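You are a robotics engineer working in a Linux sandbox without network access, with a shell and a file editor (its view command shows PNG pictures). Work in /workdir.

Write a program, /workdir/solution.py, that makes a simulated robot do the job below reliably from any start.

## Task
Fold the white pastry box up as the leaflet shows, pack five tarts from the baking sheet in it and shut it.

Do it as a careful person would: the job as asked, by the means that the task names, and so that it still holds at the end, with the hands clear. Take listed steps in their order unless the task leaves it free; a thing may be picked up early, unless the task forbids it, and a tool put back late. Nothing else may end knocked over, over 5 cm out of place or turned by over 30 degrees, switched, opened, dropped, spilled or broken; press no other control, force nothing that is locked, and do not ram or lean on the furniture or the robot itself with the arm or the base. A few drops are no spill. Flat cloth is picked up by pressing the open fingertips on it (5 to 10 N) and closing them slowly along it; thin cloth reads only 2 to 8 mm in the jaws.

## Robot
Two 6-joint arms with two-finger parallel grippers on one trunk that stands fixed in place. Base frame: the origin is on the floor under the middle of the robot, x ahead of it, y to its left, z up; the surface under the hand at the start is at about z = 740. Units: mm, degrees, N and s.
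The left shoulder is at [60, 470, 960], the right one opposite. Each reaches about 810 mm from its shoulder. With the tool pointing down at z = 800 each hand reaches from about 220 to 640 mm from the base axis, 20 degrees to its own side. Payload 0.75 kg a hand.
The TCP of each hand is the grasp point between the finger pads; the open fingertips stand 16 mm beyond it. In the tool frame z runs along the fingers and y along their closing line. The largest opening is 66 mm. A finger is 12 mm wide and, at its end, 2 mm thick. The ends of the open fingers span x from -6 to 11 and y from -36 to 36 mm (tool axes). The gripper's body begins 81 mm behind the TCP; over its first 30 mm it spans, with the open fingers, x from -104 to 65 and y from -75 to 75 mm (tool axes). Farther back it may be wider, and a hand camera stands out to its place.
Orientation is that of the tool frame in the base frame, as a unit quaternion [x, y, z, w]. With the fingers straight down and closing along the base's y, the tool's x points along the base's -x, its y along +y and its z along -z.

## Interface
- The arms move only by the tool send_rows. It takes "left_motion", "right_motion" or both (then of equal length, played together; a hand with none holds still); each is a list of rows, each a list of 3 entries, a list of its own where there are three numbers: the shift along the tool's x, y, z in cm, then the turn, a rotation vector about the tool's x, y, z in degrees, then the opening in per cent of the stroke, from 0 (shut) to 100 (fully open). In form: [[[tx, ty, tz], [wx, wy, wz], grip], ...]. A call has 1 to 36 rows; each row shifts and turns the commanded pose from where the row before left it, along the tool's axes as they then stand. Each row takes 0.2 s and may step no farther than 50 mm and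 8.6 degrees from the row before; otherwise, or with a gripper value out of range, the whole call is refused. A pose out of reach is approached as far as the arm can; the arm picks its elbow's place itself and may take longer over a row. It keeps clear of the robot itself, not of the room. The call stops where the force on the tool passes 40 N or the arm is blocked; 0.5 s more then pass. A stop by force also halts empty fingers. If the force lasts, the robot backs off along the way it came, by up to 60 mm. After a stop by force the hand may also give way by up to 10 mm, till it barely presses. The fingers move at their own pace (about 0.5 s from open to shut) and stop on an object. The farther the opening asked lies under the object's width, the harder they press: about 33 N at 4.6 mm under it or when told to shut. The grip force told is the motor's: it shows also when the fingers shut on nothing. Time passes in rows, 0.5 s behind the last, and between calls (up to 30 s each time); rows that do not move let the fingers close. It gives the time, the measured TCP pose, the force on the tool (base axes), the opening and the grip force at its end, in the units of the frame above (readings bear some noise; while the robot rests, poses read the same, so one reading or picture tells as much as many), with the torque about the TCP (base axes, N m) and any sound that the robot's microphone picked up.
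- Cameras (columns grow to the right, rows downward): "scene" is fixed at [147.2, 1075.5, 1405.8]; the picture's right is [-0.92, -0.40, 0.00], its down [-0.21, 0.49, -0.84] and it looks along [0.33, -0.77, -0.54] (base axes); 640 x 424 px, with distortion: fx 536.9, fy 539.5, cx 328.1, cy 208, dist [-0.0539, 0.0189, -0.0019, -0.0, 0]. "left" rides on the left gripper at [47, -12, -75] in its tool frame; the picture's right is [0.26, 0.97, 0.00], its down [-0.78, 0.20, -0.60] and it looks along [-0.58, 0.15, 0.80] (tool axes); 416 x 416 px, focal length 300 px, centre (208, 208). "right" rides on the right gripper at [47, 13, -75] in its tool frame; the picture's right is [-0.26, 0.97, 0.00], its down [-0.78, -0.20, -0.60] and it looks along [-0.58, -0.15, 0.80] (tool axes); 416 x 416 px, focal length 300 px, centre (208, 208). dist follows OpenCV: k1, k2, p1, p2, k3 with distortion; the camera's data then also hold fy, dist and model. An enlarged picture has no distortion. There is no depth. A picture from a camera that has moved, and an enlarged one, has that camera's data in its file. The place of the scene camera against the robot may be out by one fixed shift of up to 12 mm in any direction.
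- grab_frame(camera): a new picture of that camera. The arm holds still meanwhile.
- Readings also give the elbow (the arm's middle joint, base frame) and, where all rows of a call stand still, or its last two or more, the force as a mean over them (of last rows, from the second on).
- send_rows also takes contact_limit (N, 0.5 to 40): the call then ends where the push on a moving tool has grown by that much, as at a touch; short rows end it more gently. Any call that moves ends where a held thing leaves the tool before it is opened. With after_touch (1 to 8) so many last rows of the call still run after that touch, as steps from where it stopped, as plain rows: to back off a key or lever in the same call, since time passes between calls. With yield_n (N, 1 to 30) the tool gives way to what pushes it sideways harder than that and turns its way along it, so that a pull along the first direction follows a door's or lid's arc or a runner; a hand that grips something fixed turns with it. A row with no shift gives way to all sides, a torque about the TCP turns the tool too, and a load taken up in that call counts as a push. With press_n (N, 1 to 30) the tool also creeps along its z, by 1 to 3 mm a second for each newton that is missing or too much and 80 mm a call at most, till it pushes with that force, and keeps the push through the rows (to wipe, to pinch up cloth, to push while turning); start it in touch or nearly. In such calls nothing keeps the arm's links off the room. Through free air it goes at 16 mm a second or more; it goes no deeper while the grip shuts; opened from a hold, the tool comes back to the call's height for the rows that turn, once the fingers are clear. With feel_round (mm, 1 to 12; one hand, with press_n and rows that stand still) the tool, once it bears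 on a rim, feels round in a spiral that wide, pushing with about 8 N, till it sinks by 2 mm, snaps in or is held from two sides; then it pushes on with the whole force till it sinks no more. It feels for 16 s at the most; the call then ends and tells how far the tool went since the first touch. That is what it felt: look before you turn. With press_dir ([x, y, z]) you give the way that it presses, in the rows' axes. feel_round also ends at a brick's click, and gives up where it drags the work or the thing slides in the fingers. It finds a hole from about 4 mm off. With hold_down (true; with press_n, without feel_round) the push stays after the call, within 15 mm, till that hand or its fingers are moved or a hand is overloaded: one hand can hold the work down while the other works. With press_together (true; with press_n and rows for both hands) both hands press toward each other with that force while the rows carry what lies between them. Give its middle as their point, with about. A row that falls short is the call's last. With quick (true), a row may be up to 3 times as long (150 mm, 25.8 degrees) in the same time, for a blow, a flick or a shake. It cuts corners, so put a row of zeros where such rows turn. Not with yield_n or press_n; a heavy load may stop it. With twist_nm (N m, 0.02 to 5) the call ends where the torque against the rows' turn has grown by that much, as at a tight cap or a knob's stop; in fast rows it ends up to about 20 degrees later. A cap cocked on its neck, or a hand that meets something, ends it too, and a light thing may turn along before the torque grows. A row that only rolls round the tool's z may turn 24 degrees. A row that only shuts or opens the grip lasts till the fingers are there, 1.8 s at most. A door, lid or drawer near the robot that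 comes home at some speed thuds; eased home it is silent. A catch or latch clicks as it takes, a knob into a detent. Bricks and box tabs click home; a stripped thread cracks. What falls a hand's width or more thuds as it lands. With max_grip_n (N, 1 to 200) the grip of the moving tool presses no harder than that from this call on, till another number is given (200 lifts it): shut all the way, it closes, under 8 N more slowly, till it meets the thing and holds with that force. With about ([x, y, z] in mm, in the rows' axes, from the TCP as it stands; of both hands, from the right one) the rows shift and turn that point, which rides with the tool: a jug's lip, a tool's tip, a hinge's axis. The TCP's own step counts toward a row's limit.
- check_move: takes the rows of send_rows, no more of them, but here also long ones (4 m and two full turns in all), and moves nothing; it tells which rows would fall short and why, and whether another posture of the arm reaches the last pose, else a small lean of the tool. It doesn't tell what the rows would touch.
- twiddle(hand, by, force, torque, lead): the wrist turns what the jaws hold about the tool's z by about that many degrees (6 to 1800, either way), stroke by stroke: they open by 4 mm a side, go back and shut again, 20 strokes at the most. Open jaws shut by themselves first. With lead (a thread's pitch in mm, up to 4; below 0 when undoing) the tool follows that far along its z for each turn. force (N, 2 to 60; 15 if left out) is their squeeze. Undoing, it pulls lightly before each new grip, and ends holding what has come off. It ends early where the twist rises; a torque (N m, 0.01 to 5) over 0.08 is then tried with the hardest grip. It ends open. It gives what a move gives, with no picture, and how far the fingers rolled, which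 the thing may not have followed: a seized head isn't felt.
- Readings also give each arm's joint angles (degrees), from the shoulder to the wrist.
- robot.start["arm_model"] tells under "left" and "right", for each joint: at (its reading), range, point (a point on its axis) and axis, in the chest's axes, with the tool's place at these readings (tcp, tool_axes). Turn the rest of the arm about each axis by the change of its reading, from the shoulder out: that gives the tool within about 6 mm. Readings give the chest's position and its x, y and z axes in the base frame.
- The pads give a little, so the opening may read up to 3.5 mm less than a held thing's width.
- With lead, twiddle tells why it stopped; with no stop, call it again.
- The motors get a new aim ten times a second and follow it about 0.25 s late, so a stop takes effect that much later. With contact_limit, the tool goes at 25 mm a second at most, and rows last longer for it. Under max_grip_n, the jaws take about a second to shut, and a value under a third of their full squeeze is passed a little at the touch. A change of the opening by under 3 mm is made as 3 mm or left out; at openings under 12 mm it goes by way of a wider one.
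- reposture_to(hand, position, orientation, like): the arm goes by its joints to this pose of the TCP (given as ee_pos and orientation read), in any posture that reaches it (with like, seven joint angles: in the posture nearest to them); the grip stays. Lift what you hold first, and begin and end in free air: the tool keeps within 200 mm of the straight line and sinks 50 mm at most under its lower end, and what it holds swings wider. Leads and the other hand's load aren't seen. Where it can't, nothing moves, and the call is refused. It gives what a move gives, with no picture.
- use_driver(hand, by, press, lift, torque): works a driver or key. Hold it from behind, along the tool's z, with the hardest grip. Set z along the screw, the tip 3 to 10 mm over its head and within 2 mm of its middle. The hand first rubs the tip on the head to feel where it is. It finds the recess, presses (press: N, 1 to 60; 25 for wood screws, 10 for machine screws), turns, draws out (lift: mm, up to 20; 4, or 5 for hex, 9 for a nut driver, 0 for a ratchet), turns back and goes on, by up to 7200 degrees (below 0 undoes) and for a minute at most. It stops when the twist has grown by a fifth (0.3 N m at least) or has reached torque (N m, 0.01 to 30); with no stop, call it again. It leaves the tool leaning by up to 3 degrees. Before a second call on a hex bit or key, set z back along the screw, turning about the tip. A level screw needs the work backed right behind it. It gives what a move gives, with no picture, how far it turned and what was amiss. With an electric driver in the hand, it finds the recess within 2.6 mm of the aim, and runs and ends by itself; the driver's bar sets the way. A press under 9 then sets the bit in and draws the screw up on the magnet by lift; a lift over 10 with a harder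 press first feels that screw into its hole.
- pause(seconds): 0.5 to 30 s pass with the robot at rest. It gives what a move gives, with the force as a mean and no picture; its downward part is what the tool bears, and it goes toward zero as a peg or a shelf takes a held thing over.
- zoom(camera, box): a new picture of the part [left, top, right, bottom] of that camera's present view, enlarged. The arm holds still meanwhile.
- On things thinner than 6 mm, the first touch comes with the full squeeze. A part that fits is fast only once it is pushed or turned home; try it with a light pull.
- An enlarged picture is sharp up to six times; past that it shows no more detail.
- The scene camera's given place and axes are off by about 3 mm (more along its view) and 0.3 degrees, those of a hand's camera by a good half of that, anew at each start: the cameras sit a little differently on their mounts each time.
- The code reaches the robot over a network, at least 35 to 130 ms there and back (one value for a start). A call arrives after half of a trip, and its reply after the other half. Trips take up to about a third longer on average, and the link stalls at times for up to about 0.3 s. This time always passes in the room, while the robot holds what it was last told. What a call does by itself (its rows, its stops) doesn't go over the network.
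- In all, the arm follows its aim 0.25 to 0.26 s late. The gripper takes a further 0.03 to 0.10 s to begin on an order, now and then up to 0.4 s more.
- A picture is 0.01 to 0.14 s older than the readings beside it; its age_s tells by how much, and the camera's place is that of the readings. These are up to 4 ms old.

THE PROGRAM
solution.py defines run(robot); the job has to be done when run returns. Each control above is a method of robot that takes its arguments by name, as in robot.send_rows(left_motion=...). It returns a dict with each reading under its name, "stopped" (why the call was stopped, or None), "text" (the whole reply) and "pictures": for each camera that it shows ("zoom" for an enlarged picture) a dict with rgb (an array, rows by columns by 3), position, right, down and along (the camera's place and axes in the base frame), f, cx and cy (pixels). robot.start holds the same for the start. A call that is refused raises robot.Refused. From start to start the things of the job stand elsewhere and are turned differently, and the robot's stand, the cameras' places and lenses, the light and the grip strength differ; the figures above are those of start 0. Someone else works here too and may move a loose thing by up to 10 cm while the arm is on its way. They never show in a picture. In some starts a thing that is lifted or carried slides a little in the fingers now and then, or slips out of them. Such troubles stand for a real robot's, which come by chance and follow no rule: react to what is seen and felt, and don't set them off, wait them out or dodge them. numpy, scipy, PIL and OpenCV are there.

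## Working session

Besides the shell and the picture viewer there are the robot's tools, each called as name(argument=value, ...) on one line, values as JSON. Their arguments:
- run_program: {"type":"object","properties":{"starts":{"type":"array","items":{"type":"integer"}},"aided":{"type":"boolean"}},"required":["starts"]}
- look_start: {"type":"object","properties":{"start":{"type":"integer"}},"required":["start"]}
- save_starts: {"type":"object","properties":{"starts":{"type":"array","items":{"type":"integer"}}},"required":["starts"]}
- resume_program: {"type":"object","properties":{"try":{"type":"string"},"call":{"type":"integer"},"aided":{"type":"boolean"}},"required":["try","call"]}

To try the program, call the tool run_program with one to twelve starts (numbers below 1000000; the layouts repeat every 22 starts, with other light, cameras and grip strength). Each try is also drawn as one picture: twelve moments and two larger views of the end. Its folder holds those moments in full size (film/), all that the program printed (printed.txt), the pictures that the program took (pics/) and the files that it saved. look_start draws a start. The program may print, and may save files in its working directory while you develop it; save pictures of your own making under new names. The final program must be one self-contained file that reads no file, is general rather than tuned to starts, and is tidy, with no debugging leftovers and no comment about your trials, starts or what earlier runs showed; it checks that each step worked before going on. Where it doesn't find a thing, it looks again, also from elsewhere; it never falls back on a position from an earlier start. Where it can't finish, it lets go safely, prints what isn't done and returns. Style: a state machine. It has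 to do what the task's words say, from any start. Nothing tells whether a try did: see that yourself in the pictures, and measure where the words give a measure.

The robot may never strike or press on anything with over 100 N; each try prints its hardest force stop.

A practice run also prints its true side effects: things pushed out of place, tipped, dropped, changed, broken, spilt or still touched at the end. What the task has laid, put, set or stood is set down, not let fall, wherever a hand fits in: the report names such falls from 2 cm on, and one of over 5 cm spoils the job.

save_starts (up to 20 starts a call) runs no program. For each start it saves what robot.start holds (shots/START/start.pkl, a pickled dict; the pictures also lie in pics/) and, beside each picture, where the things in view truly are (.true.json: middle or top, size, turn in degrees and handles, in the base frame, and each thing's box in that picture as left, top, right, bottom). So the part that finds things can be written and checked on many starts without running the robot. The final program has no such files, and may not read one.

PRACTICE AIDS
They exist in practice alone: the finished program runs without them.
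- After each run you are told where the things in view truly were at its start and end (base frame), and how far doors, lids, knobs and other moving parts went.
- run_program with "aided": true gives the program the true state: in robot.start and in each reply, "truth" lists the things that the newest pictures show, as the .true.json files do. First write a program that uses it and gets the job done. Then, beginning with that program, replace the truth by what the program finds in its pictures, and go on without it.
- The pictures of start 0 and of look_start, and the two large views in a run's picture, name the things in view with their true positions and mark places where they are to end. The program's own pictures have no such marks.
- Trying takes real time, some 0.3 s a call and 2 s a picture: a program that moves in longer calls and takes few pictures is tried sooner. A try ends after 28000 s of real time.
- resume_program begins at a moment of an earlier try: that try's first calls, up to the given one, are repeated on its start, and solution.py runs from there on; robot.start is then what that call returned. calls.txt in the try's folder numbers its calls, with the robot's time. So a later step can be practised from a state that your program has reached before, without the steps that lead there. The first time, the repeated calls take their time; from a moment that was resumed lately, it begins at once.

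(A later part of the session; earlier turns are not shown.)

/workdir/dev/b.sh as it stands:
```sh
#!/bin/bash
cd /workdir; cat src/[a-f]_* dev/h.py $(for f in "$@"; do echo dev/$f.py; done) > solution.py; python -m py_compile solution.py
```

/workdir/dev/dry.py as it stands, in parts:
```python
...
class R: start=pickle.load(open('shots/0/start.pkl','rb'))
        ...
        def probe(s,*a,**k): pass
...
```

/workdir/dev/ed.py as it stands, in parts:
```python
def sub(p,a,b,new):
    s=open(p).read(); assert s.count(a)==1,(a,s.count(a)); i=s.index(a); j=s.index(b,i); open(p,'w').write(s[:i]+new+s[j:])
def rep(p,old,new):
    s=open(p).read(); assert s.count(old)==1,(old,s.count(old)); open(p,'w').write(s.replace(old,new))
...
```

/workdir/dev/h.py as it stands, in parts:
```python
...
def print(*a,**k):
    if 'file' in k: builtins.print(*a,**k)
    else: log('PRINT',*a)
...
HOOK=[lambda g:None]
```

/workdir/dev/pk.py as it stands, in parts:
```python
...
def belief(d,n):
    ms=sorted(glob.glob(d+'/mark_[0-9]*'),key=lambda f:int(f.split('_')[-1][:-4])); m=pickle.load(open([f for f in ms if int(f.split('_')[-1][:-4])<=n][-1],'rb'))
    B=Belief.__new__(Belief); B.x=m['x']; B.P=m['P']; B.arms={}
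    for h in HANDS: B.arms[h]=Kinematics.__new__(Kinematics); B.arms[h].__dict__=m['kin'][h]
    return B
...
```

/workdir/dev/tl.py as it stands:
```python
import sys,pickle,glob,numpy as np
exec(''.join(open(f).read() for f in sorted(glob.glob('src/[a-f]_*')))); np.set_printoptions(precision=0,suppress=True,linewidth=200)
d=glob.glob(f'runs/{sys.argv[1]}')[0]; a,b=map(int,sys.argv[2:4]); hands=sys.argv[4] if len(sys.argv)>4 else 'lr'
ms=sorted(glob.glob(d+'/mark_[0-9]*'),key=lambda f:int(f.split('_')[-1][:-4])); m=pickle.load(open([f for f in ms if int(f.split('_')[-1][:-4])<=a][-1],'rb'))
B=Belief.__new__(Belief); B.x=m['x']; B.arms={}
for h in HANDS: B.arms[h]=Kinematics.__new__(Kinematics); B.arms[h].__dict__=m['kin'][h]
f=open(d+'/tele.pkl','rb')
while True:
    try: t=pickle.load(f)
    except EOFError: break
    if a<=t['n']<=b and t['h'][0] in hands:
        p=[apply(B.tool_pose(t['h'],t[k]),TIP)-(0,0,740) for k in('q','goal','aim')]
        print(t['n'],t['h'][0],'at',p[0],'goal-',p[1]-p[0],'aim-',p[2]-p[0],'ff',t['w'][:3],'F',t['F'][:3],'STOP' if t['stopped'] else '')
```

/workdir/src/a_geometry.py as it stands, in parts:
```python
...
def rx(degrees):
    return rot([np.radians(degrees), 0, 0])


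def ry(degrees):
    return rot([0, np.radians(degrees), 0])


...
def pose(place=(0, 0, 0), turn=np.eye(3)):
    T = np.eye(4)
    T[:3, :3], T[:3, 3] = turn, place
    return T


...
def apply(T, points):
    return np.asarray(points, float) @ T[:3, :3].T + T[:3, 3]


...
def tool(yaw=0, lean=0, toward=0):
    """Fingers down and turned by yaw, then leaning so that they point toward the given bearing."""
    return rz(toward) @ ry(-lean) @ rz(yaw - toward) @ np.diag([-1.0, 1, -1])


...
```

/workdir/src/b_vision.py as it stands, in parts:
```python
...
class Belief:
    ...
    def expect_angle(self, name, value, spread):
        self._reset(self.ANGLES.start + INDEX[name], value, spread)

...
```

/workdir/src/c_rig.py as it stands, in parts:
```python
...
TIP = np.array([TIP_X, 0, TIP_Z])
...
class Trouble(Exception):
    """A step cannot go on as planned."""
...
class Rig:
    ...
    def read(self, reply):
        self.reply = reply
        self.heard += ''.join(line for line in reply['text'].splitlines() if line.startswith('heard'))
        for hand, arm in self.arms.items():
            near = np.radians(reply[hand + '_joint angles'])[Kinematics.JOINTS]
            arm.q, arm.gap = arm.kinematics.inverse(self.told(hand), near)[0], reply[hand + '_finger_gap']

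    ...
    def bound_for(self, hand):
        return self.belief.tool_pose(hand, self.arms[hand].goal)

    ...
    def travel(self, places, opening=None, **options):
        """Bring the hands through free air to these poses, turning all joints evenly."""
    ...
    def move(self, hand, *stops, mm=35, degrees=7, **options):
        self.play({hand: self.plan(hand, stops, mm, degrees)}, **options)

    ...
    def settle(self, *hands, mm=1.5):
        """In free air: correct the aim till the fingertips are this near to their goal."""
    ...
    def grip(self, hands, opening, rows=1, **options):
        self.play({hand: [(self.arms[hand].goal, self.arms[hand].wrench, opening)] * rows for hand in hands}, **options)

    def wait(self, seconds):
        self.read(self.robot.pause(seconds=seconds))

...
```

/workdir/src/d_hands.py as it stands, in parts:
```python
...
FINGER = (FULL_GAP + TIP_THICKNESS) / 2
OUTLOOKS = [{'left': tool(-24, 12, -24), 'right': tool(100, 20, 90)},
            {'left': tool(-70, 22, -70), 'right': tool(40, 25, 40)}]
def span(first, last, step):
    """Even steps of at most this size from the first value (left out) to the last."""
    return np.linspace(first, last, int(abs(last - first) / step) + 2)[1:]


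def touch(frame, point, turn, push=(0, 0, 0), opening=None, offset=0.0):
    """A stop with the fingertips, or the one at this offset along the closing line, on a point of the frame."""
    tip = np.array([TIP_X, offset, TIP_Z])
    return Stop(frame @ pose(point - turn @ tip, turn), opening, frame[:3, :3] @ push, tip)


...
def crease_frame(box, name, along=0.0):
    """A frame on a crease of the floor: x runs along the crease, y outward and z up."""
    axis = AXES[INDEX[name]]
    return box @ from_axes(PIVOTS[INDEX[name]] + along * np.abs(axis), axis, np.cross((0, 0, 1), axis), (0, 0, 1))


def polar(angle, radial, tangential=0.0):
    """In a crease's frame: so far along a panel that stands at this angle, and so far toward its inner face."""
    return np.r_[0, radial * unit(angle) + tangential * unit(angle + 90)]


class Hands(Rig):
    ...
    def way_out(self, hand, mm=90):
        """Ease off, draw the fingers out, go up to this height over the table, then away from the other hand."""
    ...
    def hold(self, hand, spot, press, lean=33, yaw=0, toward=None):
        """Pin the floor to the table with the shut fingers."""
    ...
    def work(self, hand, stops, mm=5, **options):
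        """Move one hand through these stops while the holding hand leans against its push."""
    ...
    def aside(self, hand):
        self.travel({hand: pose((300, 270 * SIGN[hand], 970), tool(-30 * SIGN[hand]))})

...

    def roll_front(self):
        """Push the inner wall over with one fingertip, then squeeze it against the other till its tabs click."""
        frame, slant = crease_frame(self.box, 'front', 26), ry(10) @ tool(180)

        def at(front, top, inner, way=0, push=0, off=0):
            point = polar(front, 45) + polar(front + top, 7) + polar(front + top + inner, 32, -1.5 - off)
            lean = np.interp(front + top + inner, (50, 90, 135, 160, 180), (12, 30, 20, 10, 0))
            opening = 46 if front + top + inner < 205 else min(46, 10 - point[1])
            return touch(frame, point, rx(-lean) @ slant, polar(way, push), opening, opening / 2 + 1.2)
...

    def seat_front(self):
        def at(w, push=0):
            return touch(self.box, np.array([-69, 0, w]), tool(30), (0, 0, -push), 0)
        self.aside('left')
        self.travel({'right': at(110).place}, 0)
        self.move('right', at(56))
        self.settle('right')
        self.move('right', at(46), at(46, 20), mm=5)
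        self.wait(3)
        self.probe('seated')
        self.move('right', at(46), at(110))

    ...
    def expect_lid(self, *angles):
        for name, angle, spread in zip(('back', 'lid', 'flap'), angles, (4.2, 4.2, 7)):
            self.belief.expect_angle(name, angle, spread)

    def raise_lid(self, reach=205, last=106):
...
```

```bash
cd /workdir && sed -n 1,422p src/b_vision.py
```

```text
# ---------------------------------------------------------------- pictures

TART_TOP, TART_RADIUS, SHEET = TABLE + 22, 27.0, np.array([85.0, 125.0])
FINGER_HULL = [(x, y, 18) for x in (-6, 10) for y in (31, 38)] + [(x, y, -45) for x in (-40, 26) for y in (31, 64)]

# the creases, in the order and the groups in which their angles are searched for
CHAINS = [(name,) for name in list(PANELS)[1:10]] + [('back', 'lid'), ('flap',), ('wingL',), ('wingR',)]
TABLE_TINT = np.array([-0.26, 0, -0.25])


def balanced(rgb):
    """The picture without its colour cast, which shows in the green table top."""
    tint = np.log(cv2.resize(rgb, None, fx=0.25, fy=0.25, interpolation=cv2.INTER_AREA).reshape(-1, 3) + 8.0)
    tint -= tint[:, 1:2]
    table = tint[np.abs(tint - TABLE_TINT).max(1) < 0.15]
    return rgb if len(table) < 300 else np.float32(rgb * np.exp(TABLE_TINT - np.median(table, 0)))


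def sample(image, pixels):
    pixels = pixels.astype(np.float32)
    return cv2.remap(image, pixels[..., 0], pixels[..., 1], cv2.INTER_LINEAR, borderMode=cv2.BORDER_REPLICATE)


class View:
    """A picture, with the measures that tell how well a model's edges lie on it."""

    def __init__(self, camera, picture, mount=None):
        self.camera, self.rgb, self.mount = camera, picture['rgb'], mount
        self.told = from_axes(picture['position'], picture['right'], picture['down'], picture['along'])
        self.focal = np.array([picture['f'], picture.get('fy', picture['f'])])
        self.centre = np.array([picture['cx'], picture['cy']]) - 0.5
        self.size = np.array(self.rgb.shape[1::-1])
        if 'dist' in picture:
            K = np.array([[self.focal[0], 0, self.centre[0]], [0, self.focal[1], self.centre[1]], [0, 0, 1]])
            self.rgb = cv2.undistort(self.rgb, K, np.array(picture['dist'], float))
        self.rgb = balanced(self.rgb)
        self.light = cv2.GaussianBlur(self.rgb[..., 0].astype(np.float32) + 12, (0, 0), 0.7)
        self.slopes = {}
        soft = cv2.GaussianBlur(self.rgb.astype(np.float32), (0, 0), 1.2) + 8
        self.green = np.float32(np.log(soft[..., 1] ** 2 / (soft[..., 0] * soft[..., 2])) > 0.33)
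        dark = np.uint8((soft.max(2) < 0.36 * np.percentile(soft[..., 0], 97)) & (self.green == 0))
        self.dark = np.float32(cv2.dilate(cv2.erode(dark, np.ones((7, 7))), np.ones((13, 13))))

    def slope(self, blur):
        """The direction in which the picture turns lighter, at this blur; short where it hardly does."""
        if blur not in self.slopes:
            smooth = cv2.GaussianBlur(np.log(self.light), (0, 0), blur)
            slope = np.dstack([cv2.Sobel(smooth, cv2.CV_32F, 1, 0), cv2.Sobel(smooth, cv2.CV_32F, 0, 1)]) / 8
            slope /= np.maximum(np.linalg.norm(slope, axis=2, keepdims=True), 0.06 / blur)
            slope[[0, -1]] = slope[:, [0, -1]] = 0
            self.slopes[blur] = slope
        return self.slopes[blur]

    def pixels(self, points):
        return points[..., :2] / np.maximum(points[..., 2:], 1) * self.focal + self.centre

    def inside(self, points, margin=3):
        pixels = self.pixels(points)
        return (points[..., 2] > 25) & (pixels > margin).all(-1) & (pixels < self.size - 1 - margin).all(-1)

    def normals(self, points, tangent, outward):
        pixels = self.pixels(points)
        along, out = self.pixels(points + tangent) - pixels, self.pixels(points + outward) - pixels
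        normal = along[..., ::-1] * (1, -1) / (np.linalg.norm(along, axis=-1, keepdims=True) + 1e-9)
        return normal * np.sign((normal * out).sum(-1, keepdims=True))

    def edges(self, box, angles, skip=()):
        """The model's edge samples in the picture, for the box's pose in the camera's frame.

        Panels that hang on the creases in skip are left out, and so is what the dark hands hide.
        """
        panel, points, tangent, outward, cut = visible_edges(angles, inv(box)[:3, 3])
        points, tangent, outward = apply(box, points), tangent @ box[:3, :3].T, outward @ box[:3, :3].T
        keep = self.inside(points) & ~CARRIED[panel][:, list(skip)].any(1)
        keep[keep] = sample(self.dark, self.pixels(points[None, keep]))[0] < 0.5 if keep.any() else False
        return panel[keep], points[keep], tangent[keep], outward[keep], cut[keep]

    def support(self, points, tangent, outward, blur=2):
        """From 0 to 1 for each sample: how plainly the picture turns darker outward there."""
        fall = -(sample(self.slope(blur), self.pixels(points)) * self.normals(points, tangent, outward)).sum(-1)
        return np.clip(fall, 0, 1) ** 4

    def evidence(self, box, angles, crease, skip):
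        """How much the picture speaks for the panels on this crease: edges for them, bare table against."""
        panel, points, tangent, outward, cut = self.edges(box, angles, skip)
        own = cut & CARRIED[panel, crease]
        if not own.any():
            return 0.0
        bare = sample(self.green, self.pixels((points - 5 * outward)[None, own]))
        return (self.support(points[None, own], tangent[None, own], outward[None, own]) - 0.2 - bare).sum()

    def best_move(self, box, angles, moves, skip, blur=2):
        """The one of these moves (in the camera's frame) that lays the cut edges best on the picture."""
        _, points, tangent, outward, cut = self.edges(box, angles, skip)
        pick = np.nonzero(cut)[0][::max(1, cut.sum() // 150)]
        if not len(pick):
            return np.eye(4)
        R = moves[:, :3, :3].transpose(0, 2, 1)
        score = self.support(points[pick] @ R + moves[:, None, :3, 3], tangent[pick] @ R, outward[pick] @ R, blur)
        return moves[score.sum(1).argmax()]

    def offsets(self, pixels, normal, cut, reach):
        """How far along each normal the picture's edge lies, and how much that counts."""
        steps = np.arange(-reach - 1, reach + 1.01, 0.5)
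        line = pixels[:, None] + steps[:, None] * normal[:, None]
        profile = sum(sample(self.light, line + k * normal[:, None, ::-1] * (1, -1)) for k in (-1.5, 0, 1.5))
        fall = (profile[:, :-2] - profile[:, 2:]) / profile.max(1, keepdims=True)
        fall, steps = np.where(cut[:, None], fall, np.abs(fall)), steps[2:-2]
        before, here, after = fall[:, :-2], fall[:, 1:-1], fall[:, 2:]
        merit = ((here >= before) & (here > after)) * np.minimum(here, 0.12) * np.exp(-0.7 * (steps / reach) ** 2)
        best = np.arange(len(pixels)), merit.argmax(1)
        a, b, c = before[best], here[best], after[best]
        offset = steps[best[1]] + np.clip(0.25 * (a - c) / np.minimum(a - 2 * b + c, -1e-6), -0.5, 0.5)
        return offset, np.clip((b - 0.015) / 0.06, 0, 1) * (merit[best] > 0) * np.where(cut, 1, 0.3)

    def fit(self, box, prior_box, prior_angles, prior_information, skip):
        """Pull the model's edges onto the picture's. Gives pose, angles, their information and the matches."""
        angles = prior_angles
        for reach in (9, 6, 6, 4, 3, 3, 2.5):
            panel, points, tangent, outward, cut = self.edges(box, angles, skip)
            if len(panel) < 10:
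                return None
            normal = self.normals(points, tangent, outward)
            offset, weight = self.offsets(self.pixels(points), normal, cut, reach)
            pull = normal * self.focal / points[:, 2:]
            pull = np.c_[pull, -(pull * points[:, :2]).sum(1) / points[:, 2]]
            frames = box @ panel_frames(angles)
            axes = np.einsum('kij,kj->ki', frames[:, :3, :3], AXES)
            pivots = np.einsum('kij,kj->ki', frames[:, :3, :3], PIVOTS) + frames[:, :3, 3]
            swing = np.einsum('ni,nki->nk', pull, np.cross(axes, points[:, None] - pivots)) * CARRIED[panel]
            J = np.c_[pull, np.cross(points, pull), np.radians(swing)]
            strayed = np.r_[to_twist(box @ inv(prior_box)), angles - prior_angles]
            step = np.zeros(J.shape[1])
            for k in (2, 4, 6, 8):
                trust = J.T * weight / (1 + ((offset - J @ step) / max(0.6, reach / k)) ** 2) ** 2
                step = np.linalg.solve(trust @ J + prior_information, trust @ offset - prior_information @ strayed)
            box, angles = from_twist(step) @ box, angles + step[6:]
        matched = (np.abs(offset - J @ step) < 1.2) & (weight > 0.2)
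        return Fit(box, angles, trust @ J, panel, self.pixels(points), matched)

    def from_above(self, camera, height, low, high, cell):
        """The picture laid on a level plane (rows along y, columns along x), and where it has data."""
        x, y = np.meshgrid(np.arange(low[0], high[0], cell), np.arange(low[1], high[1], cell))
        points = apply(inv(camera), np.dstack([x, y, np.full(x.shape, height)]))
        return sample(self.rgb, self.pixels(points)).astype(np.float32), self.inside(points)


class Fit:
    def __init__(self, box, angles, information, panel, pixels, matched):
        self.box, self.angles, self.information = box, angles, information
        self.panel, self.pixels, self.matched = panel, pixels, matched

    def count(self, name):
        return int(self.matched[self.panel == INDEX[name]].sum())


def find_blank(view, camera):
    """The flat blank's x, y and heading anywhere in the arms' reach, with the share of its outline that shows."""
    low, high, cell, radius = np.array([-150, -650]), np.array([1050, 950]), 4.0, 80
    top, seen = view.from_above(camera, TABLE + 2 * HALF_CARD, low, high, cell)
    top = cv2.GaussianBlur(top, (0, 0), 0.8) + 8
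    greenness = np.log(top[..., 1] ** 2 / (top[..., 0] * top[..., 2]))
    green = (seen & (greenness > 0.3)).astype(np.float32)
    pale = (seen & (greenness < 0.3) & (top[..., 0] > 1.3 * np.median(top[..., 0][green > 0]))).astype(np.float32)
    rows, cols = np.indices(seen.shape)
    shape, in_reach = MASKS.max(0), np.hypot(low[0] + cell * cols - 250, low[1] + cell * rows - 100) < 370
    best = (-np.inf,)
    for heading in range(-180, 180, 3):
        A = rz(heading)[:2, :2] / cell
        body = cv2.warpAffine(shape, np.c_[A, radius - A @ MASK_ORIGIN], (2 * radius + 1,) * 2)
        near = np.ones((7, 7), np.uint8)
        inner, outer = np.float32(body - cv2.erode(body, near)), np.float32(cv2.dilate(body, near) - body)
        score = cv2.filter2D(pale - green, -1, inner - outer + 0.15 * body, borderType=cv2.BORDER_CONSTANT)
        score *= in_reach / (inner + outer + 0.15 * body).sum()
        row, col = np.unravel_index(score.argmax(), score.shape)
        best = max(best, (float(score[row, col]), low[0] + col * cell, low[1] + row * cell, heading))
    return best[1:], best[0]


def table_map(view, camera, height, middle, reach, cell):
    """The picture round a place, laid flat: its corner, where the open fingers leave it free, and its colours."""
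    low = np.asarray(middle[:2]) - reach
    top, seen = view.from_above(camera, height, low, low + 2 * reach, cell)
    top[~seen] = 0
    if view.camera in HANDS:
        for side in (1, -1):
            finger = [(x, side * y, z) for x, y, z in FINGER_HULL]
            points = apply(camera, apply(inv(view.mount), finger))
            rays = points - camera[:3, 3]
            shadow = camera[:2, 3] + rays[:, :2] * (height - camera[2, 3]) / np.minimum(rays[:, 2:], -1)
            seen &= cv2.fillConvexPoly(np.ones(seen.shape, np.uint8), cv2.convexHull(np.int32((shadow - low) / cell)), 0) > 0
    red, green, blue = np.log(cv2.GaussianBlur(top, (0, 0), 0.8) + 8).transpose(2, 0, 1)
    return low, seen, red - green, 2 * green - red - blue, red


def find_tarts(view, camera, middle, reach=330):
    """The middles of the tarts that show for the most part, at the height of their rims."""
    def share(mask, area):
        return cv2.filter2D(np.float32(mask), -1, np.float32(area) / area.sum())
    low, seen, redness, _, _ = table_map(view, camera, TART_TOP - 2, middle, reach, 1.0)
    pastry, distance = redness > 0.13, np.hypot(*np.mgrid[-33:34, -33:34])
    disc, ring = distance < 24, (distance > 27) & (distance < 33)
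    bare = share(seen & ~pastry, disc)
    score = share(pastry, disc) + share(redness > 0.36, disc) - 0.5 * share(pastry, ring) - 2 * bare
    score[bare > 0.1] = 0
    found = []
    while score.max() > 0.85:
        row, col = np.unravel_index(score.argmax(), score.shape)
        found.append(low + (col, row))
        cv2.circle(score, (int(col), int(row)), 42, 0, -1)
    return found


def pastry_near(view, camera, place):
    """Whether anything like a tart shows where one would lie at this place."""
    _, _, redness, _, _ = table_map(view, camera, TART_TOP - 2, place, 15, 1.0)
    return (redness > 0.25).mean() > 0.15


def sheet_map(view, camera, middle, reach, cell):
    """1 where the baking sheet may lie, -1 on bare table and on card, 0 where the picture does not tell."""
    low, seen, redness, greenness, light = table_map(view, camera, TABLE + 5, middle, reach, cell)
    table = seen & (greenness > 0.25) & (redness < 0)
    card = (light > np.median(light[table] if table.any() else light) + 0.75) & (redness < 0.13)
    return low, np.float32(seen * np.where(table | card, -1, 1))


def find_sheet(view, camera, middle, reach=400):
    """The baking sheet's pose, with the share of its outline that shows."""
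    def search(cell, middle, reach, headings):
        low, kind = sheet_map(view, camera, middle, reach, cell)
        best, grid = (-np.inf,), cell * np.mgrid[-int(165 / cell):int(165 / cell) + 1, -int(165 / cell):int(165 / cell) + 1]
        for heading in headings:
            beyond = (np.abs(np.dstack(grid[::-1]) @ rz(heading)[:2, :2]) - SHEET).max(2)
            band = np.float32(np.clip(-beyond / cell, -1, 1) * (np.abs(beyond) < 3 * cell))
            score = cv2.filter2D(kind, -1, band / np.abs(band).sum(), borderType=cv2.BORDER_CONSTANT)
            row, col = np.unravel_index(score.argmax(), score.shape)
            best = max(best, (float(score[row, col]), *(low + (col * cell, row * cell)), heading))
        return best
    _, x, y, heading = search(4.0, middle, reach, range(0, 180, 3))
    share, x, y, heading = search(1.5, (x, y), 190, heading + np.arange(-3, 3.1, 0.5))
    return pose((x, y, TABLE), rz(heading)), share


def rim_shows(view, camera, rim):
    """Whether the sheet's rim is at this frame, whose y axis points out of the sheet."""
    low, kind = sheet_map(view, camera, rim[:2, 3], 60, 1.0)
    inside, outside = (sample(kind, apply(rim, [[(x, y, 0) for x in range(-25, 26, 5)]])[..., :2] - low).mean() for y in (-6, 10))
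    return inside - outside > 0.8


# ---------------------------------------------------------------- what is known

class Belief:
    """A Kalman filter over the errors of arms and cameras, the box's pose and its creases' angles."""
    OFFSETS = {'left': slice(0, 6), 'right': slice(15, 21)}
    BASE = {'left': slice(6, 9), 'right': slice(21, 24)}
    MOUNT = {'left': slice(9, 15), 'right': slice(24, 30), 'scene': slice(30, 36)}
    BOX, ANGLES = slice(36, 42), slice(42, 42 + len(PANELS))
    VIEW_NOISE = np.r_[[0.3] * 3, np.radians([0.07] * 3), [0.3] * len(PANELS)]

    def __init__(self, start):
        chest = np.array(start['chest position'])
        self.arms = {hand: Kinematics(start['arm_model'][hand], chest) for hand in HANDS}
        self.mounts = {hand: inv(self.arms[hand].tcp) @ View(hand, start['pictures'][hand]).told for hand in HANDS}
        arm = np.r_[np.radians([1, 1, 1, 2, 3, 3]), [4] * 3, [1.7] * 3, np.radians([0.2] * 3)]
        spread = np.r_[arm, arm, [8] * 3, np.radians([0.35] * 3), 1, 1, 0.05, 0.01, 0.01, 1, [0.01] * len(PANELS)]
        self.x, self.P = np.zeros(len(spread)), np.diag(spread ** 2)
        self.x[self.BOX][2] = TABLE + HALF_CARD

    def tool_pose(self, hand, q, x=None):
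        x = self.x if x is None else x
        return pose(x[self.BASE[hand]]) @ self.arms[hand].forward(q + x[self.OFFSETS[hand]])

    def joints_for(self, hand, goal, near):
        offsets = self.x[self.OFFSETS[hand]]
        q, miss = self.arms[hand].inverse(pose(-self.x[self.BASE[hand]]) @ goal, near + offsets)
        return q - offsets, miss

    def camera_pose(self, view, q, x=None):
        x = self.x if x is None else x
        mounted = view.told if q is None else self.tool_pose(view.camera, q, x) @ self.mounts[view.camera]
        return mounted @ from_twist(x[self.MOUNT[view.camera]])

    def box_pose(self, x=None):
        b = (self.x if x is None else x)[self.BOX]
        return pose(b[:3], rz(b[5]) @ ry(b[4]) @ rx(b[3]))

    @property
    def angles(self):
        return self.x[self.ANGLES]

    def angle(self, name):
        return self.angles[INDEX[name]]

    def _reset(self, i, value, spread):
        self.x[i], self.P[i], self.P[:, i] = value, 0, 0
        self.P[i, i] = spread ** 2

    def expect_box(self, x, y, heading, mm, degrees):
        for k, value, spread in ((0, x, mm), (1, y, mm), (5, heading, degrees)):
            self._reset(self.BOX.start + k, value, spread)

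    def doubt_box(self, mm, degrees):
        for k, spread in ((0, mm), (1, mm), (5, degrees)):
            self.P[self.BOX.start + k, self.BOX.start + k] += spread ** 2

    def expect_angle(self, name, value, spread):
        self._reset(self.ANGLES.start + INDEX[name], value, spread)

    def _seen_box(self, view, q, x):
        return inv(self.camera_pose(view, q, x)) @ self.box_pose(x)

    def _sensitivity(self, view, q, x):
        back = inv(self._seen_box(view, q, x))
        H = np.zeros((6 + len(PANELS), len(x)))
        H[6:, self.ANGLES] = np.eye(len(PANELS))
        for i, nudge in enumerate(np.eye(len(x))[:self.ANGLES.start] * 1e-5):
            H[:6, i] = to_twist(self._seen_box(view, q, x + nudge) @ back) / 1e-5
        return H

    def _search_turn(self, view, box, span, skip):
        steps = np.arange(-span, span + 0.01, 0.7)
        turns = rot(np.radians([(a, b, c) for a in steps for b in steps for c in steps[::3]]))
        wrist = np.array([0, 0, -60.0])
        moves = np.array([pose(wrist - R @ wrist, R) for R in turns])
        return view.best_move(box, self.angles, moves, skip) @ box

    def _search_place(self, view, box, mm, degrees, skip):
        steps = np.linspace(-1, 1, 19)
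        while True:
            cell = max(mm, 2 * degrees) / 9
            moves = np.array([pose(turn=rz(turn)) for turn in degrees * steps])[:, None].repeat(len(steps) ** 2, 1)
            moves[:, :, :2, 3] = mm * np.dstack(np.meshgrid(steps, steps)).reshape(-1, 2)
            blur = max(2, round(0.6 * cell * view.focal[0] / np.linalg.norm(box[:3, 3])))
            box = view.best_move(box, self.angles, box @ moves.reshape(-1, 4, 4) @ inv(box), skip, blur) @ box
            if cell < 3:
                return box
            mm, degrees = 2.5 * cell, 1.2 * cell

    def _doubtful(self):
        return np.nonzero(np.diag(self.P)[self.ANGLES] > 4 ** 2)[0]

    def _search_angles(self, shots, boxes, creases):
        """The angles of a chain of creases that all pictures together speak for most, with that evidence."""
        last = np.arange(-50 if 'ear' in list(PANELS)[creases[0]] else -5, 126, 2.4)
        values = np.array(list(itertools.product(*[np.arange(-2, 96, 6.4)] * (len(creases) - 1), last)))
        values = values[values.sum(1) < 186]
        trials = np.tile(self.angles, (len(values), 1))
        trials[:, creases] = values
        unlikely = np.minimum(((trials - self.angles) ** 2 / (2 * np.diag(self.P)[self.ANGLES])).sum(1),
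                              6 * len(creases) ** 2)
        skip = [j for j in self._doubtful() if j not in creases]
        scores = [sum(view.evidence(box, angles, creases[0], skip) for (view, _), box in zip(shots, boxes))
                  for angles in trials] - unlikely
        return values[scores.argmax()], scores.max()

    def measure(self, view, q):
        """Fit the box to a picture, leaving out the panels that are in doubt. Gives None if it does not fit."""
        prior, H = self._seen_box(view, q, self.x), self._sensitivity(view, q, self.x)
        S = H @ self.P @ H.T + np.diag(self.VIEW_NOISE ** 2)
        spread, skip = np.sqrt(np.diag(self.P))[self.BOX], self._doubtful()
        tilt = np.degrees(np.sqrt(np.diag(H[3:6, :36] @ self.P[:36, :36] @ H[3:6, :36].T))).max()
        guesses = [prior]
        if tilt > 1.2:
            guesses = [self._search_turn(view, prior, 8.4, skip)]
        elif spread[:2].max() > 3.5:
            guesses += [prior @ pose((5, 0, 0)), self._search_place(view, prior, 2 * spread[:2].max(), 2 * spread[5], skip)]
        fits = [view.fit(box, prior, self.angles.copy(), np.linalg.inv(S), skip) for box in guesses]
        return max((fit for fit in fits if fit and fit.matched.sum() >= max(30, 0.4 * len(fit.matched))),
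                   key=lambda fit: fit.matched.sum(), default=None)

    def survey(self, shots):
        """Learn from pictures of one moment: first the box's place, then the creases in doubt.

        Gives the number of pictures that fit. A crease that none of them shows stays in doubt.
        """
        def learn():
            fitting = 0
            for view, q in shots:
                fit = self.measure(view, q)
                if fit:
                    self.absorb(view, q, fit)
                    fitting += 1
            return fitting
        fitting = learn()
        if fitting and len(self._doubtful()):
            boxes = [self._seen_box(view, q, self.x) for view, q in shots]
            for chain in CHAINS:
                creases = [INDEX[name] for name in chain if not self.sure(name)]
                values, evidence = self._search_angles(shots, boxes, creases) if creases else ((), 0)
                for i, value in zip(creases, values if evidence > 4 else ()):
                    self._reset(self.ANGLES.start + i, value, 3)
            fitting = max(fitting, learn())
        return fitting

    def search(self, shots):
        """Survey the box, widening the search till most of the pictures fit. Tells whether they do."""
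        x, P = self.x.copy(), self.P.copy()
        for mm, degrees in ((6, 3), (16, 8), (58, 18)):
            self.doubt_box(mm, degrees)
            if self.survey(shots) >= max(2, len(shots) / 2):
                return True
            self.x, self.P = x.copy(), P.copy()
        return False

    def sure(self, name):
        return INDEX[name] not in self._doubtful()

    def absorb(self, view, q, fit):
        """Take a fit into the filter."""
        x = self.x
        for _ in range(2):
            H = self._sensitivity(view, q, x)
            S = H @ self.P @ H.T + np.diag(self.VIEW_NOISE ** 2)
            gain = self.P @ H.T @ np.linalg.inv(S)
            surprise = np.r_[to_twist(fit.box @ inv(self._seen_box(view, q, x))), fit.angles - x[self.ANGLES]]
            x = self.x + gain @ (surprise + H @ (x - self.x))
        P = self.P - gain @ (S - np.linalg.inv(np.linalg.inv(S) + fit.information)) @ gain.T
        self.x, self.P = x, (P + P.T) / 2
```

```bash
cd /workdir && cp -r src src_067 && cat dev/ed.py
python - <<'EOF'
exec(open('dev/ed.py').read())
sub(D,"    def roll_front(self):","    def seat_front(self):",'''    def expect_angles(self, names, angles, spreads):
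        for expectation in zip(names, angles, spreads):
            self.belief.expect_angle(*expectation)

    def roll_front(self):
        """Push the inner wall over with one fingertip, then squeeze it against the other till its tabs click."""
        frame, slant = crease_frame(self.box, 'front', 26), ry(10) @ tool(180)

        def at(front, top, inner, way=0, push=0, off=0):
            point = polar(front, 45) + polar(front + top, 7) + polar(front + top + inner, 32, -1.5 - off)
            lean = np.interp(front + top + inner, (50, 90, 135, 160, 180), (12, 30, 20, 10, 0))
            opening = 46 if front + top + inner < 205 else min(46, 10 - point[1])
            return touch(frame, point, rx(-lean) @ slant, polar(way, push), opening, opening / 2 + 1.2)
        start, *bent = map(self.belief.angle, DOUBLE_WALL)
        fresh, self.heard = sum(bent) < 60, ''
        first = at(start, 0, 0, off=20) if fresh else at(start, *bent, off=20)
        self.aside('left')
        self.hold('right', (35, -10), 14, 26, -120, 105)
        self.travel({'left': pose((0, 0, 60)) @ first.place}, 46)
        self.move('left', first)
        downward = [(70, 13), (90, 13), (98, 24), (98, 36), (98, 47)]
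        if fresh:
            self.expect_angles(DOUBLE_WALL, (50, 20, 10), (20, 20, 20))
            self.work('left', [at(a, 0, 0, a + 90, 3.5, off=3) for a in span(start, 88, 5)], 12)
            self.work('left', [at(90, *step) for step in ((6, 5, 200, 3.5), (11, 9, 220, 6), (20, 13, 232, 8),
                                                          (32, 13, 243, 8), (50, 13, 256, 6))], 3)
        else:
            self.work('left', [at(start, *bent, 270, 3)] + [at(a, *bent, 232, 7) for a in span(start, 90, 4)], 5)
            downward = downward[2:]
        self.probe('upright')
        self.holding, push = None, 5
        self.move('right', *self.way_out('right'))
        self.expect_angles(DOUBLE_WALL, (50, 55, 58), (10, 3.9, 3.9))
        for top, inner in downward:
            push = np.clip(push + 0.6 * (apply(self.at('left'), TIP) - apply(self.bound_for('left'), TIP))[2], 0, 18)
            self.move('left', at(90, top, inner, 270, push), mm=3)
        self.grip(['left'], 0, 4)
        self.probe('squeezed')
        for squeeze in (13, 14, 12) * 4:
            try:
                self.push_tabs_home(frame, squeeze)
            except Trouble as trouble:
                print(f'While pushing the tabs home: {trouble}')
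            if 'click' in self.heard:
                break
        self.grip(['left'], 26, 2, max_grip_n=200)
        if 'click' not in self.heard:
            self.move('left', *[at(90, *step, off=2) for step in ((98, 47), (98, 24), (70, 13), (32, 13))], mm=6)
            raise Trouble('the tabs did not click')
        self.expect_angles(DOUBLE_WALL, (90, 86, 94), (2, 2, 2))
        self.locked = True
        self.move('left', touch(frame, np.array([0, -3.5, 70]), tool(180)), mm=15)

    def push_tabs_home(self, frame, squeeze):
        """Pinch both front walls low down and slide the fingers down on them."""
        def at(w, push=0):
            return touch(frame, np.array([0, -7, w]), tool(180), (0, 0, -push))
        self.grip(['left'], 26, 2, max_grip_n=200)
        self.move('left', at(8), mm=3)
        self.settle('left', mm=1)
        self.grip(['left'], 0, 6)
        self.grip(['left'], 0, 3, max_grip_n=squeeze)
        self.move('left', at(6, 2 * squeeze + 2))
        self.wait(1)
        self.move('left', at(8))

''')
rep(D,"""        for name, angle, spread in zip(('back', 'lid', 'flap'), angles, (4.2, 4.2, 7)):
            self.belief.expect_angle(name, angle, spread)
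""","""        self.expect_angles(('back', 'lid', 'flap'), angles, (4.2, 4.2, 7))
""")
rep(D,"OUTLOOKS = ","DOUBLE_WALL = ('front', 'top', 'inner')\nOUTLOOKS = ")
EOF
grep -n "def roll_front\|def seat_front\|def push_tabs" src/d_hands.py
cat > dev/e70.py <<'EOF'
def _h(g): g.expect_angles(DOUBLE_WALL,(50,55,58),(10,3.9,3.9))
HOOK[0]=_h; STOP[0]='wings'
EOF
dev/b.sh e70 && sed -n 283,287p runs/067_start23/calls.txt
```

```text
def sub(p,a,b,new):
    s=open(p).read(); assert s.count(a)==1,(a,s.count(a)); i=s.index(a); j=s.index(b,i); open(p,'w').write(s[:i]+new+s[j:])
def rep(p,old,new):
    s=open(p).read(); assert s.count(old)==1,(old,s.count(old)); open(p,'w').write(s.replace(old,new))
A='src/a_geometry.py'; B='src/b_vision.py'; D='src/d_hands.py'; C='src/c_rig.py'; E='src/e_tarts.py'; F='src/f_job.py'
241:    def roll_front(self):
290:    def push_tabs_home(self, frame, squeeze):
303:    def seat_front(self):
283 482.1 s send_rows
284 484.4 s send_rows
285 487.6 s send_rows
286 488.8 s send_rows
287 490.9 s send_rows
```

resume_program(try="067_start23", call=285, aided=true)

```text
start 23: the program ran to its end; ended at 888 s after 252 calls; force stops 4, the hardest at 52 N; side effects: tart sheet was pushed out of place; picture: runs/068_start23/film.png
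truly, at the start (base frame, mm): white pastry box middle [402.0, 285.0, 741.0], turned -93.0 degrees; tart middle [316.0, -176.0, 753.0], turned 3.0 degrees; white pastry box inside top [404.0, 285.0, 743.0], turned -93.0 degrees; tart middle [312.0, -96.0, 753.0], turned 83.0 degrees; tart middle [394.0, -132.0, 753.0], turned 43.0 degrees; tart middle [308.0, -16.0, 753.0], turned 163.0 degrees; tart middle [390.0, -52.0, 753.0], turned 123.0 degrees; baking sheet middle [352.0, -94.0, 744.0], turned 3.0 degrees; white pastry box front wall middle [306.0, 290.0, 741.0], turned to -0.0 degrees (shut 90.0, open 0.0); white pastry box right front ear middle [297.0, 169.0, 741.0], turned to -0.0 degrees (shut 90.0, open 0.0); white pastry box right side middle [396.0, 164.0, 741.0], turned to 0.0 degrees (shut 90.0, open 0.0); white pastry box wall top middle [280.0, 291.0, 741.0], turned to -0.0 degrees (shut 90.0, open 0.0); white pastry box inner wall middle [254.0, 293.0, 741.0], turned to 0.0 degrees (shut 90.0, open 0.0); white pastry box right back ear middle [492.0, 159.0, 741.0], turned to 0.0 degrees (shut 90.0, open 0.0); white pastry box back wall middle [499.0, 281.0, 741.0], turned to -0.0 degrees (shut 90.0, open 0.0); white pastry box left front ear middle [309.0, 412.0, 741.0], turned to -0.0 degrees (shut 90.0, open 0.0)
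truly, at the end (base frame, mm): white pastry box middle [454.0, 17.0, 742.0], turned -91.0 degrees; white pastry box inside top [456.0, 17.0, 743.0], turned -91.0 degrees; tart middle [458.0, -337.0, 753.0], turned 169.0 degrees; tart middle [499.0, -258.0, 753.0], turned 129.0 degrees; tart middle [378.0, -335.0, 753.0], turned -110.0 degrees; tart middle [419.0, -257.0, 753.0], turned -150.0 degrees; baking sheet middle [458.0, -298.0, 744.0], turned 89.0 degrees; white pastry box left front ear middle [384.0, 88.0, 763.0], turned to 88.8 degrees (shut 90.0, open 0.0); white pastry box left side middle [456.0, 116.0, 764.0], turned to 91.4 degrees (shut 90.0, open 0.0); white pastry box right side middle [453.0, -81.0, 764.0], turned to 91.5 degrees (shut 90.0, open 0.0); white pastry box inner wall middle [374.0, 18.0, 793.0], turned to 60.4 degrees (shut 90.0, open 0.0); white pastry box wall top middle [353.0, 19.0, 781.0], turned to 43.1 degrees (shut 90.0, open 0.0); white pastry box front wall middle [366.0, 19.0, 759.0], turned to 52.4 degrees (shut 90.0, open 0.0); white pastry box left back ear middle [527.0, 89.0, 763.0], turned to 87.4 degrees (shut 90.0, open 0.0); white pastry box right back ear middle [525.0, -57.0, 763.0], turned to 87.4 degrees (shut 90.0, open 0.0); white pastry box back wall middle [551.0, 15.0, 742.0], turned to -0.1 degrees (shut 90.0, open 0.0)
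truly, parts that move: white pastry box front wall turns from 90 (shut) to 0 (open) degrees: -0 at the start, -0.1 to 90.6 on the way, 52.4 at the end; white pastry box right front ear turns from 90 (shut) to 0 (open) degrees: -0 at the start, -61.2 to 151.8 on the way, 88.8 at the end; white pastry box right side turns from 90 (shut) to 0 (open) degrees: 0 at the start, 0 to 155.5 on the way, 91.5 at the end; white pastry box wall top turns from 90 (shut) to 0 (open) degrees: -0 at the start, -0 to 98.6 on the way, 43.1 at the end; white pastry box inner wall turns from 90 (shut) to 0 (open) degrees: 0 at the start, 0 to 108.2 on the way, 60.4 at the end; white pastry box right back ear turns from 90 (shut) to 0 (open) degrees: 0 at the start, -61.2 to 151.8 on the way, 87.4 at the end; white pastry box back wall turns from 90 (shut) to 0 (open) degrees: -0 at the start, -0.7 to 2.7 on the way, -0.1 at the end; white pastry box left front ear turns from 90 (shut) to 0 (open) degrees: -0 at the start, -67 to 151.8 on the way, 88.8 at the end
```

```bash
cd /workdir; cut -c1-230 runs/068_start23/log.txt | head -50; python dev/tl.py 068_start23 286 325 l; ls runs/068_start23/snap*
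```

```text
from (np.float64(0.6465402317699898), '/workdir/runs/067_start23/mark_285.pkl')
MARK 286 call 286 t=488 box[437.  17.  -0.][425,10,1,tilt9] sideL=91 sideR=90 earFL=89 earFR=89 earBL=88 earBR=88 front=53(seen 50?) top=54 inner=61(seen 58)
STATE roll 286 
   survey 1: 3 of 3 fit
  2 upright [431,10,0] sideL=91 sideR=91 earFL=89 earFR=89 earBL=88 earBR=88 front=83 top=44 inner=58 l:lag[-5.4 -1.9 -8. ] F[-10.  12.  18.] g47 r:lag[0.8 1.  2.2] F[ 7.  4. 16.] g0
   >> 306 ['stopped in row 3 (left hand): the force on the tool passed its limit at 46 N (the readings are from after the stop); the commanded pose is now the measured one']
PRINT While rolling the inner wall into its slots: a move was stopped: stopped in row 3 (left hand): the force on the tool passed its limit at 46 N (the readings are from after the stop); the commanded pose is now the measured one
MARK 306 call 306 t=526 box[433.   9.  -0.][431,10,0] sideL=91 sideR=91 earFL=89 earFR=89 earBL=88 earBR=88 front=83(seen 50?) top=44(seen 55) inner=58
STATE roll 306 
   survey 3: 3 of 3 fit
  4 upright [436,13,0] front=90 top=57 l:lag[-9.3 -5.3 -4. ] F[-9.  9. 13.] g46 r:lag[2.1 2.1 2.2] F[-2. -3. 18.] g0
   >> 329 ['stopped in row 4 (left hand): the force on the tool passed its limit at 49 N (the readings are from after the stop); the commanded pose is now the measured one']
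PRINT While rolling the inner wall into its slots: a move was stopped: stopped in row 4 (left hand): the force on the tool passed its limit at 49 N (the readings are from after the stop); the commanded pose is now the measured one
MARK 329 call 329 t=567 box[439.  13.  -1.][436,13,0] sideL=91 sideR=91 earFL=90 earFR=90 earBL=88 earBR=88 front=90(seen 50?) top=57 inner=60
STATE roll 329 
   survey 5: 3 of 3 fit
  6 upright [456,8,-1] l:lag[ -9.8  -0.9 -10.5] F[-8.  7. 17.] g46 r:lag[0.3 0.8 2.1] F[16. 12. 15.] g0
  7 squeezed [458,9,0,tilt4] front=62 top=34 inner=83 l:lag[ 2.9 -3.   5. ] F[ 5. -4. -5.] g39 r:lag[-1.7  0.9 -2.2] F[10.  6. -3.] g0
   >> 428 ['stopped (left hand): the force on the tool passed its limit at 40 N (the readings are from after the stop); the commanded pose is now the measured one']
PRINT While rolling the inner wall into its slots: the tabs did not click
MARK 470 call 470 t=773 box[459.   8.  -1.][458,9,0,tilt4] sideL=91 sideR=91 earFL=89 earFR=89 earBL=88 earBR=88 front=62(seen 50?) top=34(seen 55) inner=83(seen 58)
STATE roll 470 
   survey 8: 3 of 3 fit
   survey 9: 3 of 3 fit
MARK 494 call 494 t=808 box[436.  17.  -0.][434,19,0] sideL=91 sideR=89 earFL=89 earFR=88 earBL=88 earBR=88 front=47 top=44 inner=60
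STATE roll 494 
  10 upright [433,19,0] front=88 top=55 inner=60 l:lag[-7.8 -4.6 -2.8] F[-10.   9.  11.] g47 r:lag[0.2 2.4 2.2] F[ 9.  6. 16.] g0
   >> 509 ['stopped in row 3 (left hand): the force on the tool passed its limit at 52 N (the readings are from after the stop); the commanded pose is now the measured one']
PRINT While rolling the inner wall into its slots: a move was stopped: stopped in row 3 (left hand): the force on the tool passed its limit at 52 N (the readings are from after the stop); the commanded pose is now the measured one
MARK 509 call 509 t=836 box[436.  17.  -0.][433,19,0] sideL=91 sideR=89 earFL=90 earFR=89 earBL=88 earBR=88 front=88(seen 50?) top=55 inner=60
STATE roll 509 
   survey 11: 3 of 3 fit
  12 upright [446,17,-1] top=39 inner=57 l:lag[-8.1 -2.5 -9.3] F[-10.  10.  18.] g47 r:lag[0.1 1.  2. ] F[ 0. -2. 17.] g0
   >> 533 ['stopped in row 3 (left hand): the held thing left the tool; the commanded pose is now the measured one']
PRINT While rolling the inner wall into its slots: a move was stopped: stopped in row 3 (left hand): the held thing left the tool; the commanded pose is now the measured one
PRINT Not done: rolling the inner wall into its slots; folding the lid's wings; raising the back wall; folding the lid's flap; packing five tarts; shutting the lid; pushing the box off the baking sheet's place; putting the baking 
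END 888.4 box[448.  15.  -1.][446,17,-1] sideL=91 sideR=92 earFL=90 earFR=90 earBL=88 earBR=88 front=87(seen 50?) top=39(seen 55) inner=57 sheet[458.0, -298.0],89.0
287 l at [364.  43.  67.] goal- [ 0. -0.  2.] aim- [ 4. -6. 22.] ff [0. 0. 0.] F [ 3. -5. -4.] 
288 l at [353. 128. 106.] goal- [-0.  1.  3.] aim- [ 3. -2. 17.] ff [0. 0. 0.] F [ 6. -9. -4.] 
289 l at [353. 129. 113.] goal- [-0.  0.  3.] aim- [ 6. -6. 21.] ff [0. 0. 0.] F [ 1. -2. -6.] 
290 l at [307.  49. 182.] goal- [-0.  0.  3.] aim- [ 1. -4. 10.] ff [0. 0. 0.] F [-4.  8. -1.] 
291 l at [307.  50. 181.] goal- [ 0. -0.  4.] aim- [ 1. -4. 11.] ff [0. 0. 0.] F [ 2. -2.  3.] 
292 l at [307.  50. 181.] goal- [ 0. -0.  0.] aim- [ 0. -0.  4.] ff [0. 0. 0.] F [ 2. -2.  3.] 
296 l at [296. 270. 213.] goal- [2. 1. 1.] aim- [1. 2. 7.] ff [0. 0. 0.] F [ 7. -6.  0.] 
297 l at [295. 271. 212.] goal- [ 3. -0.  2.] aim- [3. 1. 8.] ff [0. 0. 0.] F [ 6. -4. -1.] 
298 l at [295. 271. 212.] goal- [ 3. -0.  2.] aim- [3. 1. 8.] ff [0. 0. 0.] F [ 5. -4.  0.] 
299 l at [295. 271. 212.] goal- [ 3. -0.  2.] aim- [3. 0. 8.] ff [0. 0. 0.] F [ 3. -3. -1.] 
300 l at [334.  34. 128.] goal- [1. 1. 2.] aim- [ 4. -4. 10.] ff [0. 0. 0.] F [-6. 10.  1.] 
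301 l at [336.  34.  68.] goal- [-1.  1.  1.] aim- [-0. -0.  4.] ff [0. 0. 0.] F [ 0. -2.  4.] 
302 l at [376.  37.  47.] goal- [-5. -2. -8.] aim- [10.  4. -6.] ff [ 4. -0. -6.] F [-10.  12.  18.] 
305 l at [378.  37.  47.] goal- [-7. -2. -8.] aim- [ 8.  4. -7.] ff [ 4. -0. -6.] F [-9. 10. 18.] 
306 l at [370.  41.  33.] goal- [ 0. -5. -3.] aim- [ -6.   1. -14.] ff [ -0.   0. -10.] F [ 0. -0. -5.] STOP
307 l at [370.  40.  34.] goal- [-1.  0. -2.] aim- [ 4. -5. 13.] ff [0. 0. 0.] F [ 4. -6. -5.] 
308 l at [375. 129. 118.] goal- [-4.  0. -9.] aim- [-1. -2.  7.] ff [0. 0. 0.] F [ 8. -8. -2.] 
309 l at [374. 130. 124.] goal- [-3. -0. -9.] aim- [ 3. -5. 11.] ff [0. 0. 0.] F [ 1. -0. -6.] 
310 l at [304.  42. 197.] goal- [ -1.   1. -12.] aim- [ 1. -3. 11.] ff [0. 0. 0.] F [ 1. -2. -4.] 
311 l at [303.  43. 182.] goal- [ 0. -1.  3.] aim- [ 2. -5. 26.] ff [0. 0. 0.] F [-0.  1.  2.] 
312 l at [303.  43. 181.] goal- [ 0. -0.  1.] aim- [ 0. -1.  4.] ff [0. 0. 0.] F [-1.  1.  2.] 
316 l at [299. 271. 214.] goal- [-1.  0.  0.] aim- [-2.  1.  6.] ff [0. 0. 0.] F [ 7. -6.  0.] 
317 l at [297. 272. 213.] goal- [ 1. -1.  1.] aim- [0. 0. 7.] ff [0. 0. 0.] F [ 5. -4. -2.] 
318 l at [297. 272. 213.] goal- [ 1. -1.  1.] aim- [0. 0. 7.] ff [0. 0. 0.] F [ 6. -4. -0.] 
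319 l at [297. 272. 213.] goal- [ 1. -1.  1.] aim- [0. 0. 7.] ff [0. 0. 0.] F [ 4. -4. -1.] 
320 l at [297. 272. 213.] goal- [ 1. -1.  1.] aim- [0. 0. 7.] ff [0. 0. 0.] F [ 4. -4. -1.] 
321 l at [297. 272. 213.] goal- [ 1. -1.  1.] aim- [ 0. -0.  6.] ff [0. 0. 0.] F [ 5. -4. -1.] 
322 l at [336.  41. 134.] goal- [ 1. -1. -3.] aim- [ 4. -6.  5.] ff [0. 0. 0.] F [-5.  9.  1.] 
323 l at [336.  41.  72.] goal- [ 1. -2. -0.] aim- [ 2. -3.  3.] ff [0. 0. 0.] F [ 2. -1.  4.] 
324 l at [387.  45.  48.] goal- [-9. -5. -4.] aim- [ 6.  1. -2.] ff [ 4. -0. -6.] F [-9.  9. 13.] 
runs/068_start23/snap002.jpg
runs/068_start23/snap004.jpg
runs/068_start23/snap006.jpg
runs/068_start23/snap007.jpg
runs/068_start23/snap010.jpg
runs/068_start23/snap012.jpg
```

```bash
cd /workdir && python -c "
import cv2,numpy as np
ims=[cv2.imread(f'runs/068_start23/snap{n:03d}.jpg') for n in (2,4,7,10)]
ims=[cv2.resize(i,(768,509)) for i in ims]
cv2.imwrite('dev/v.png',np.vstack([np.hstack(ims[:2]),np.hstack(ims[2:])]))"; sed -n 302,308p runs/068_start23/calls.txt; head -5 runs/068_start23/calls.txt
```

```text
302 521.0 s send_rows
303 521.1 s zoom
304 521.2 s grab_frame
305 524.3 s send_rows
306 525.8 s send_rows
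307 527.0 s send_rows
308 529.2 s send_rows
1 1.3 s reposture_to
2 2.6 s reposture_to
3 2.7 s grab_frame
4 4.8 s send_rows
5 4.8 s grab_frame
```

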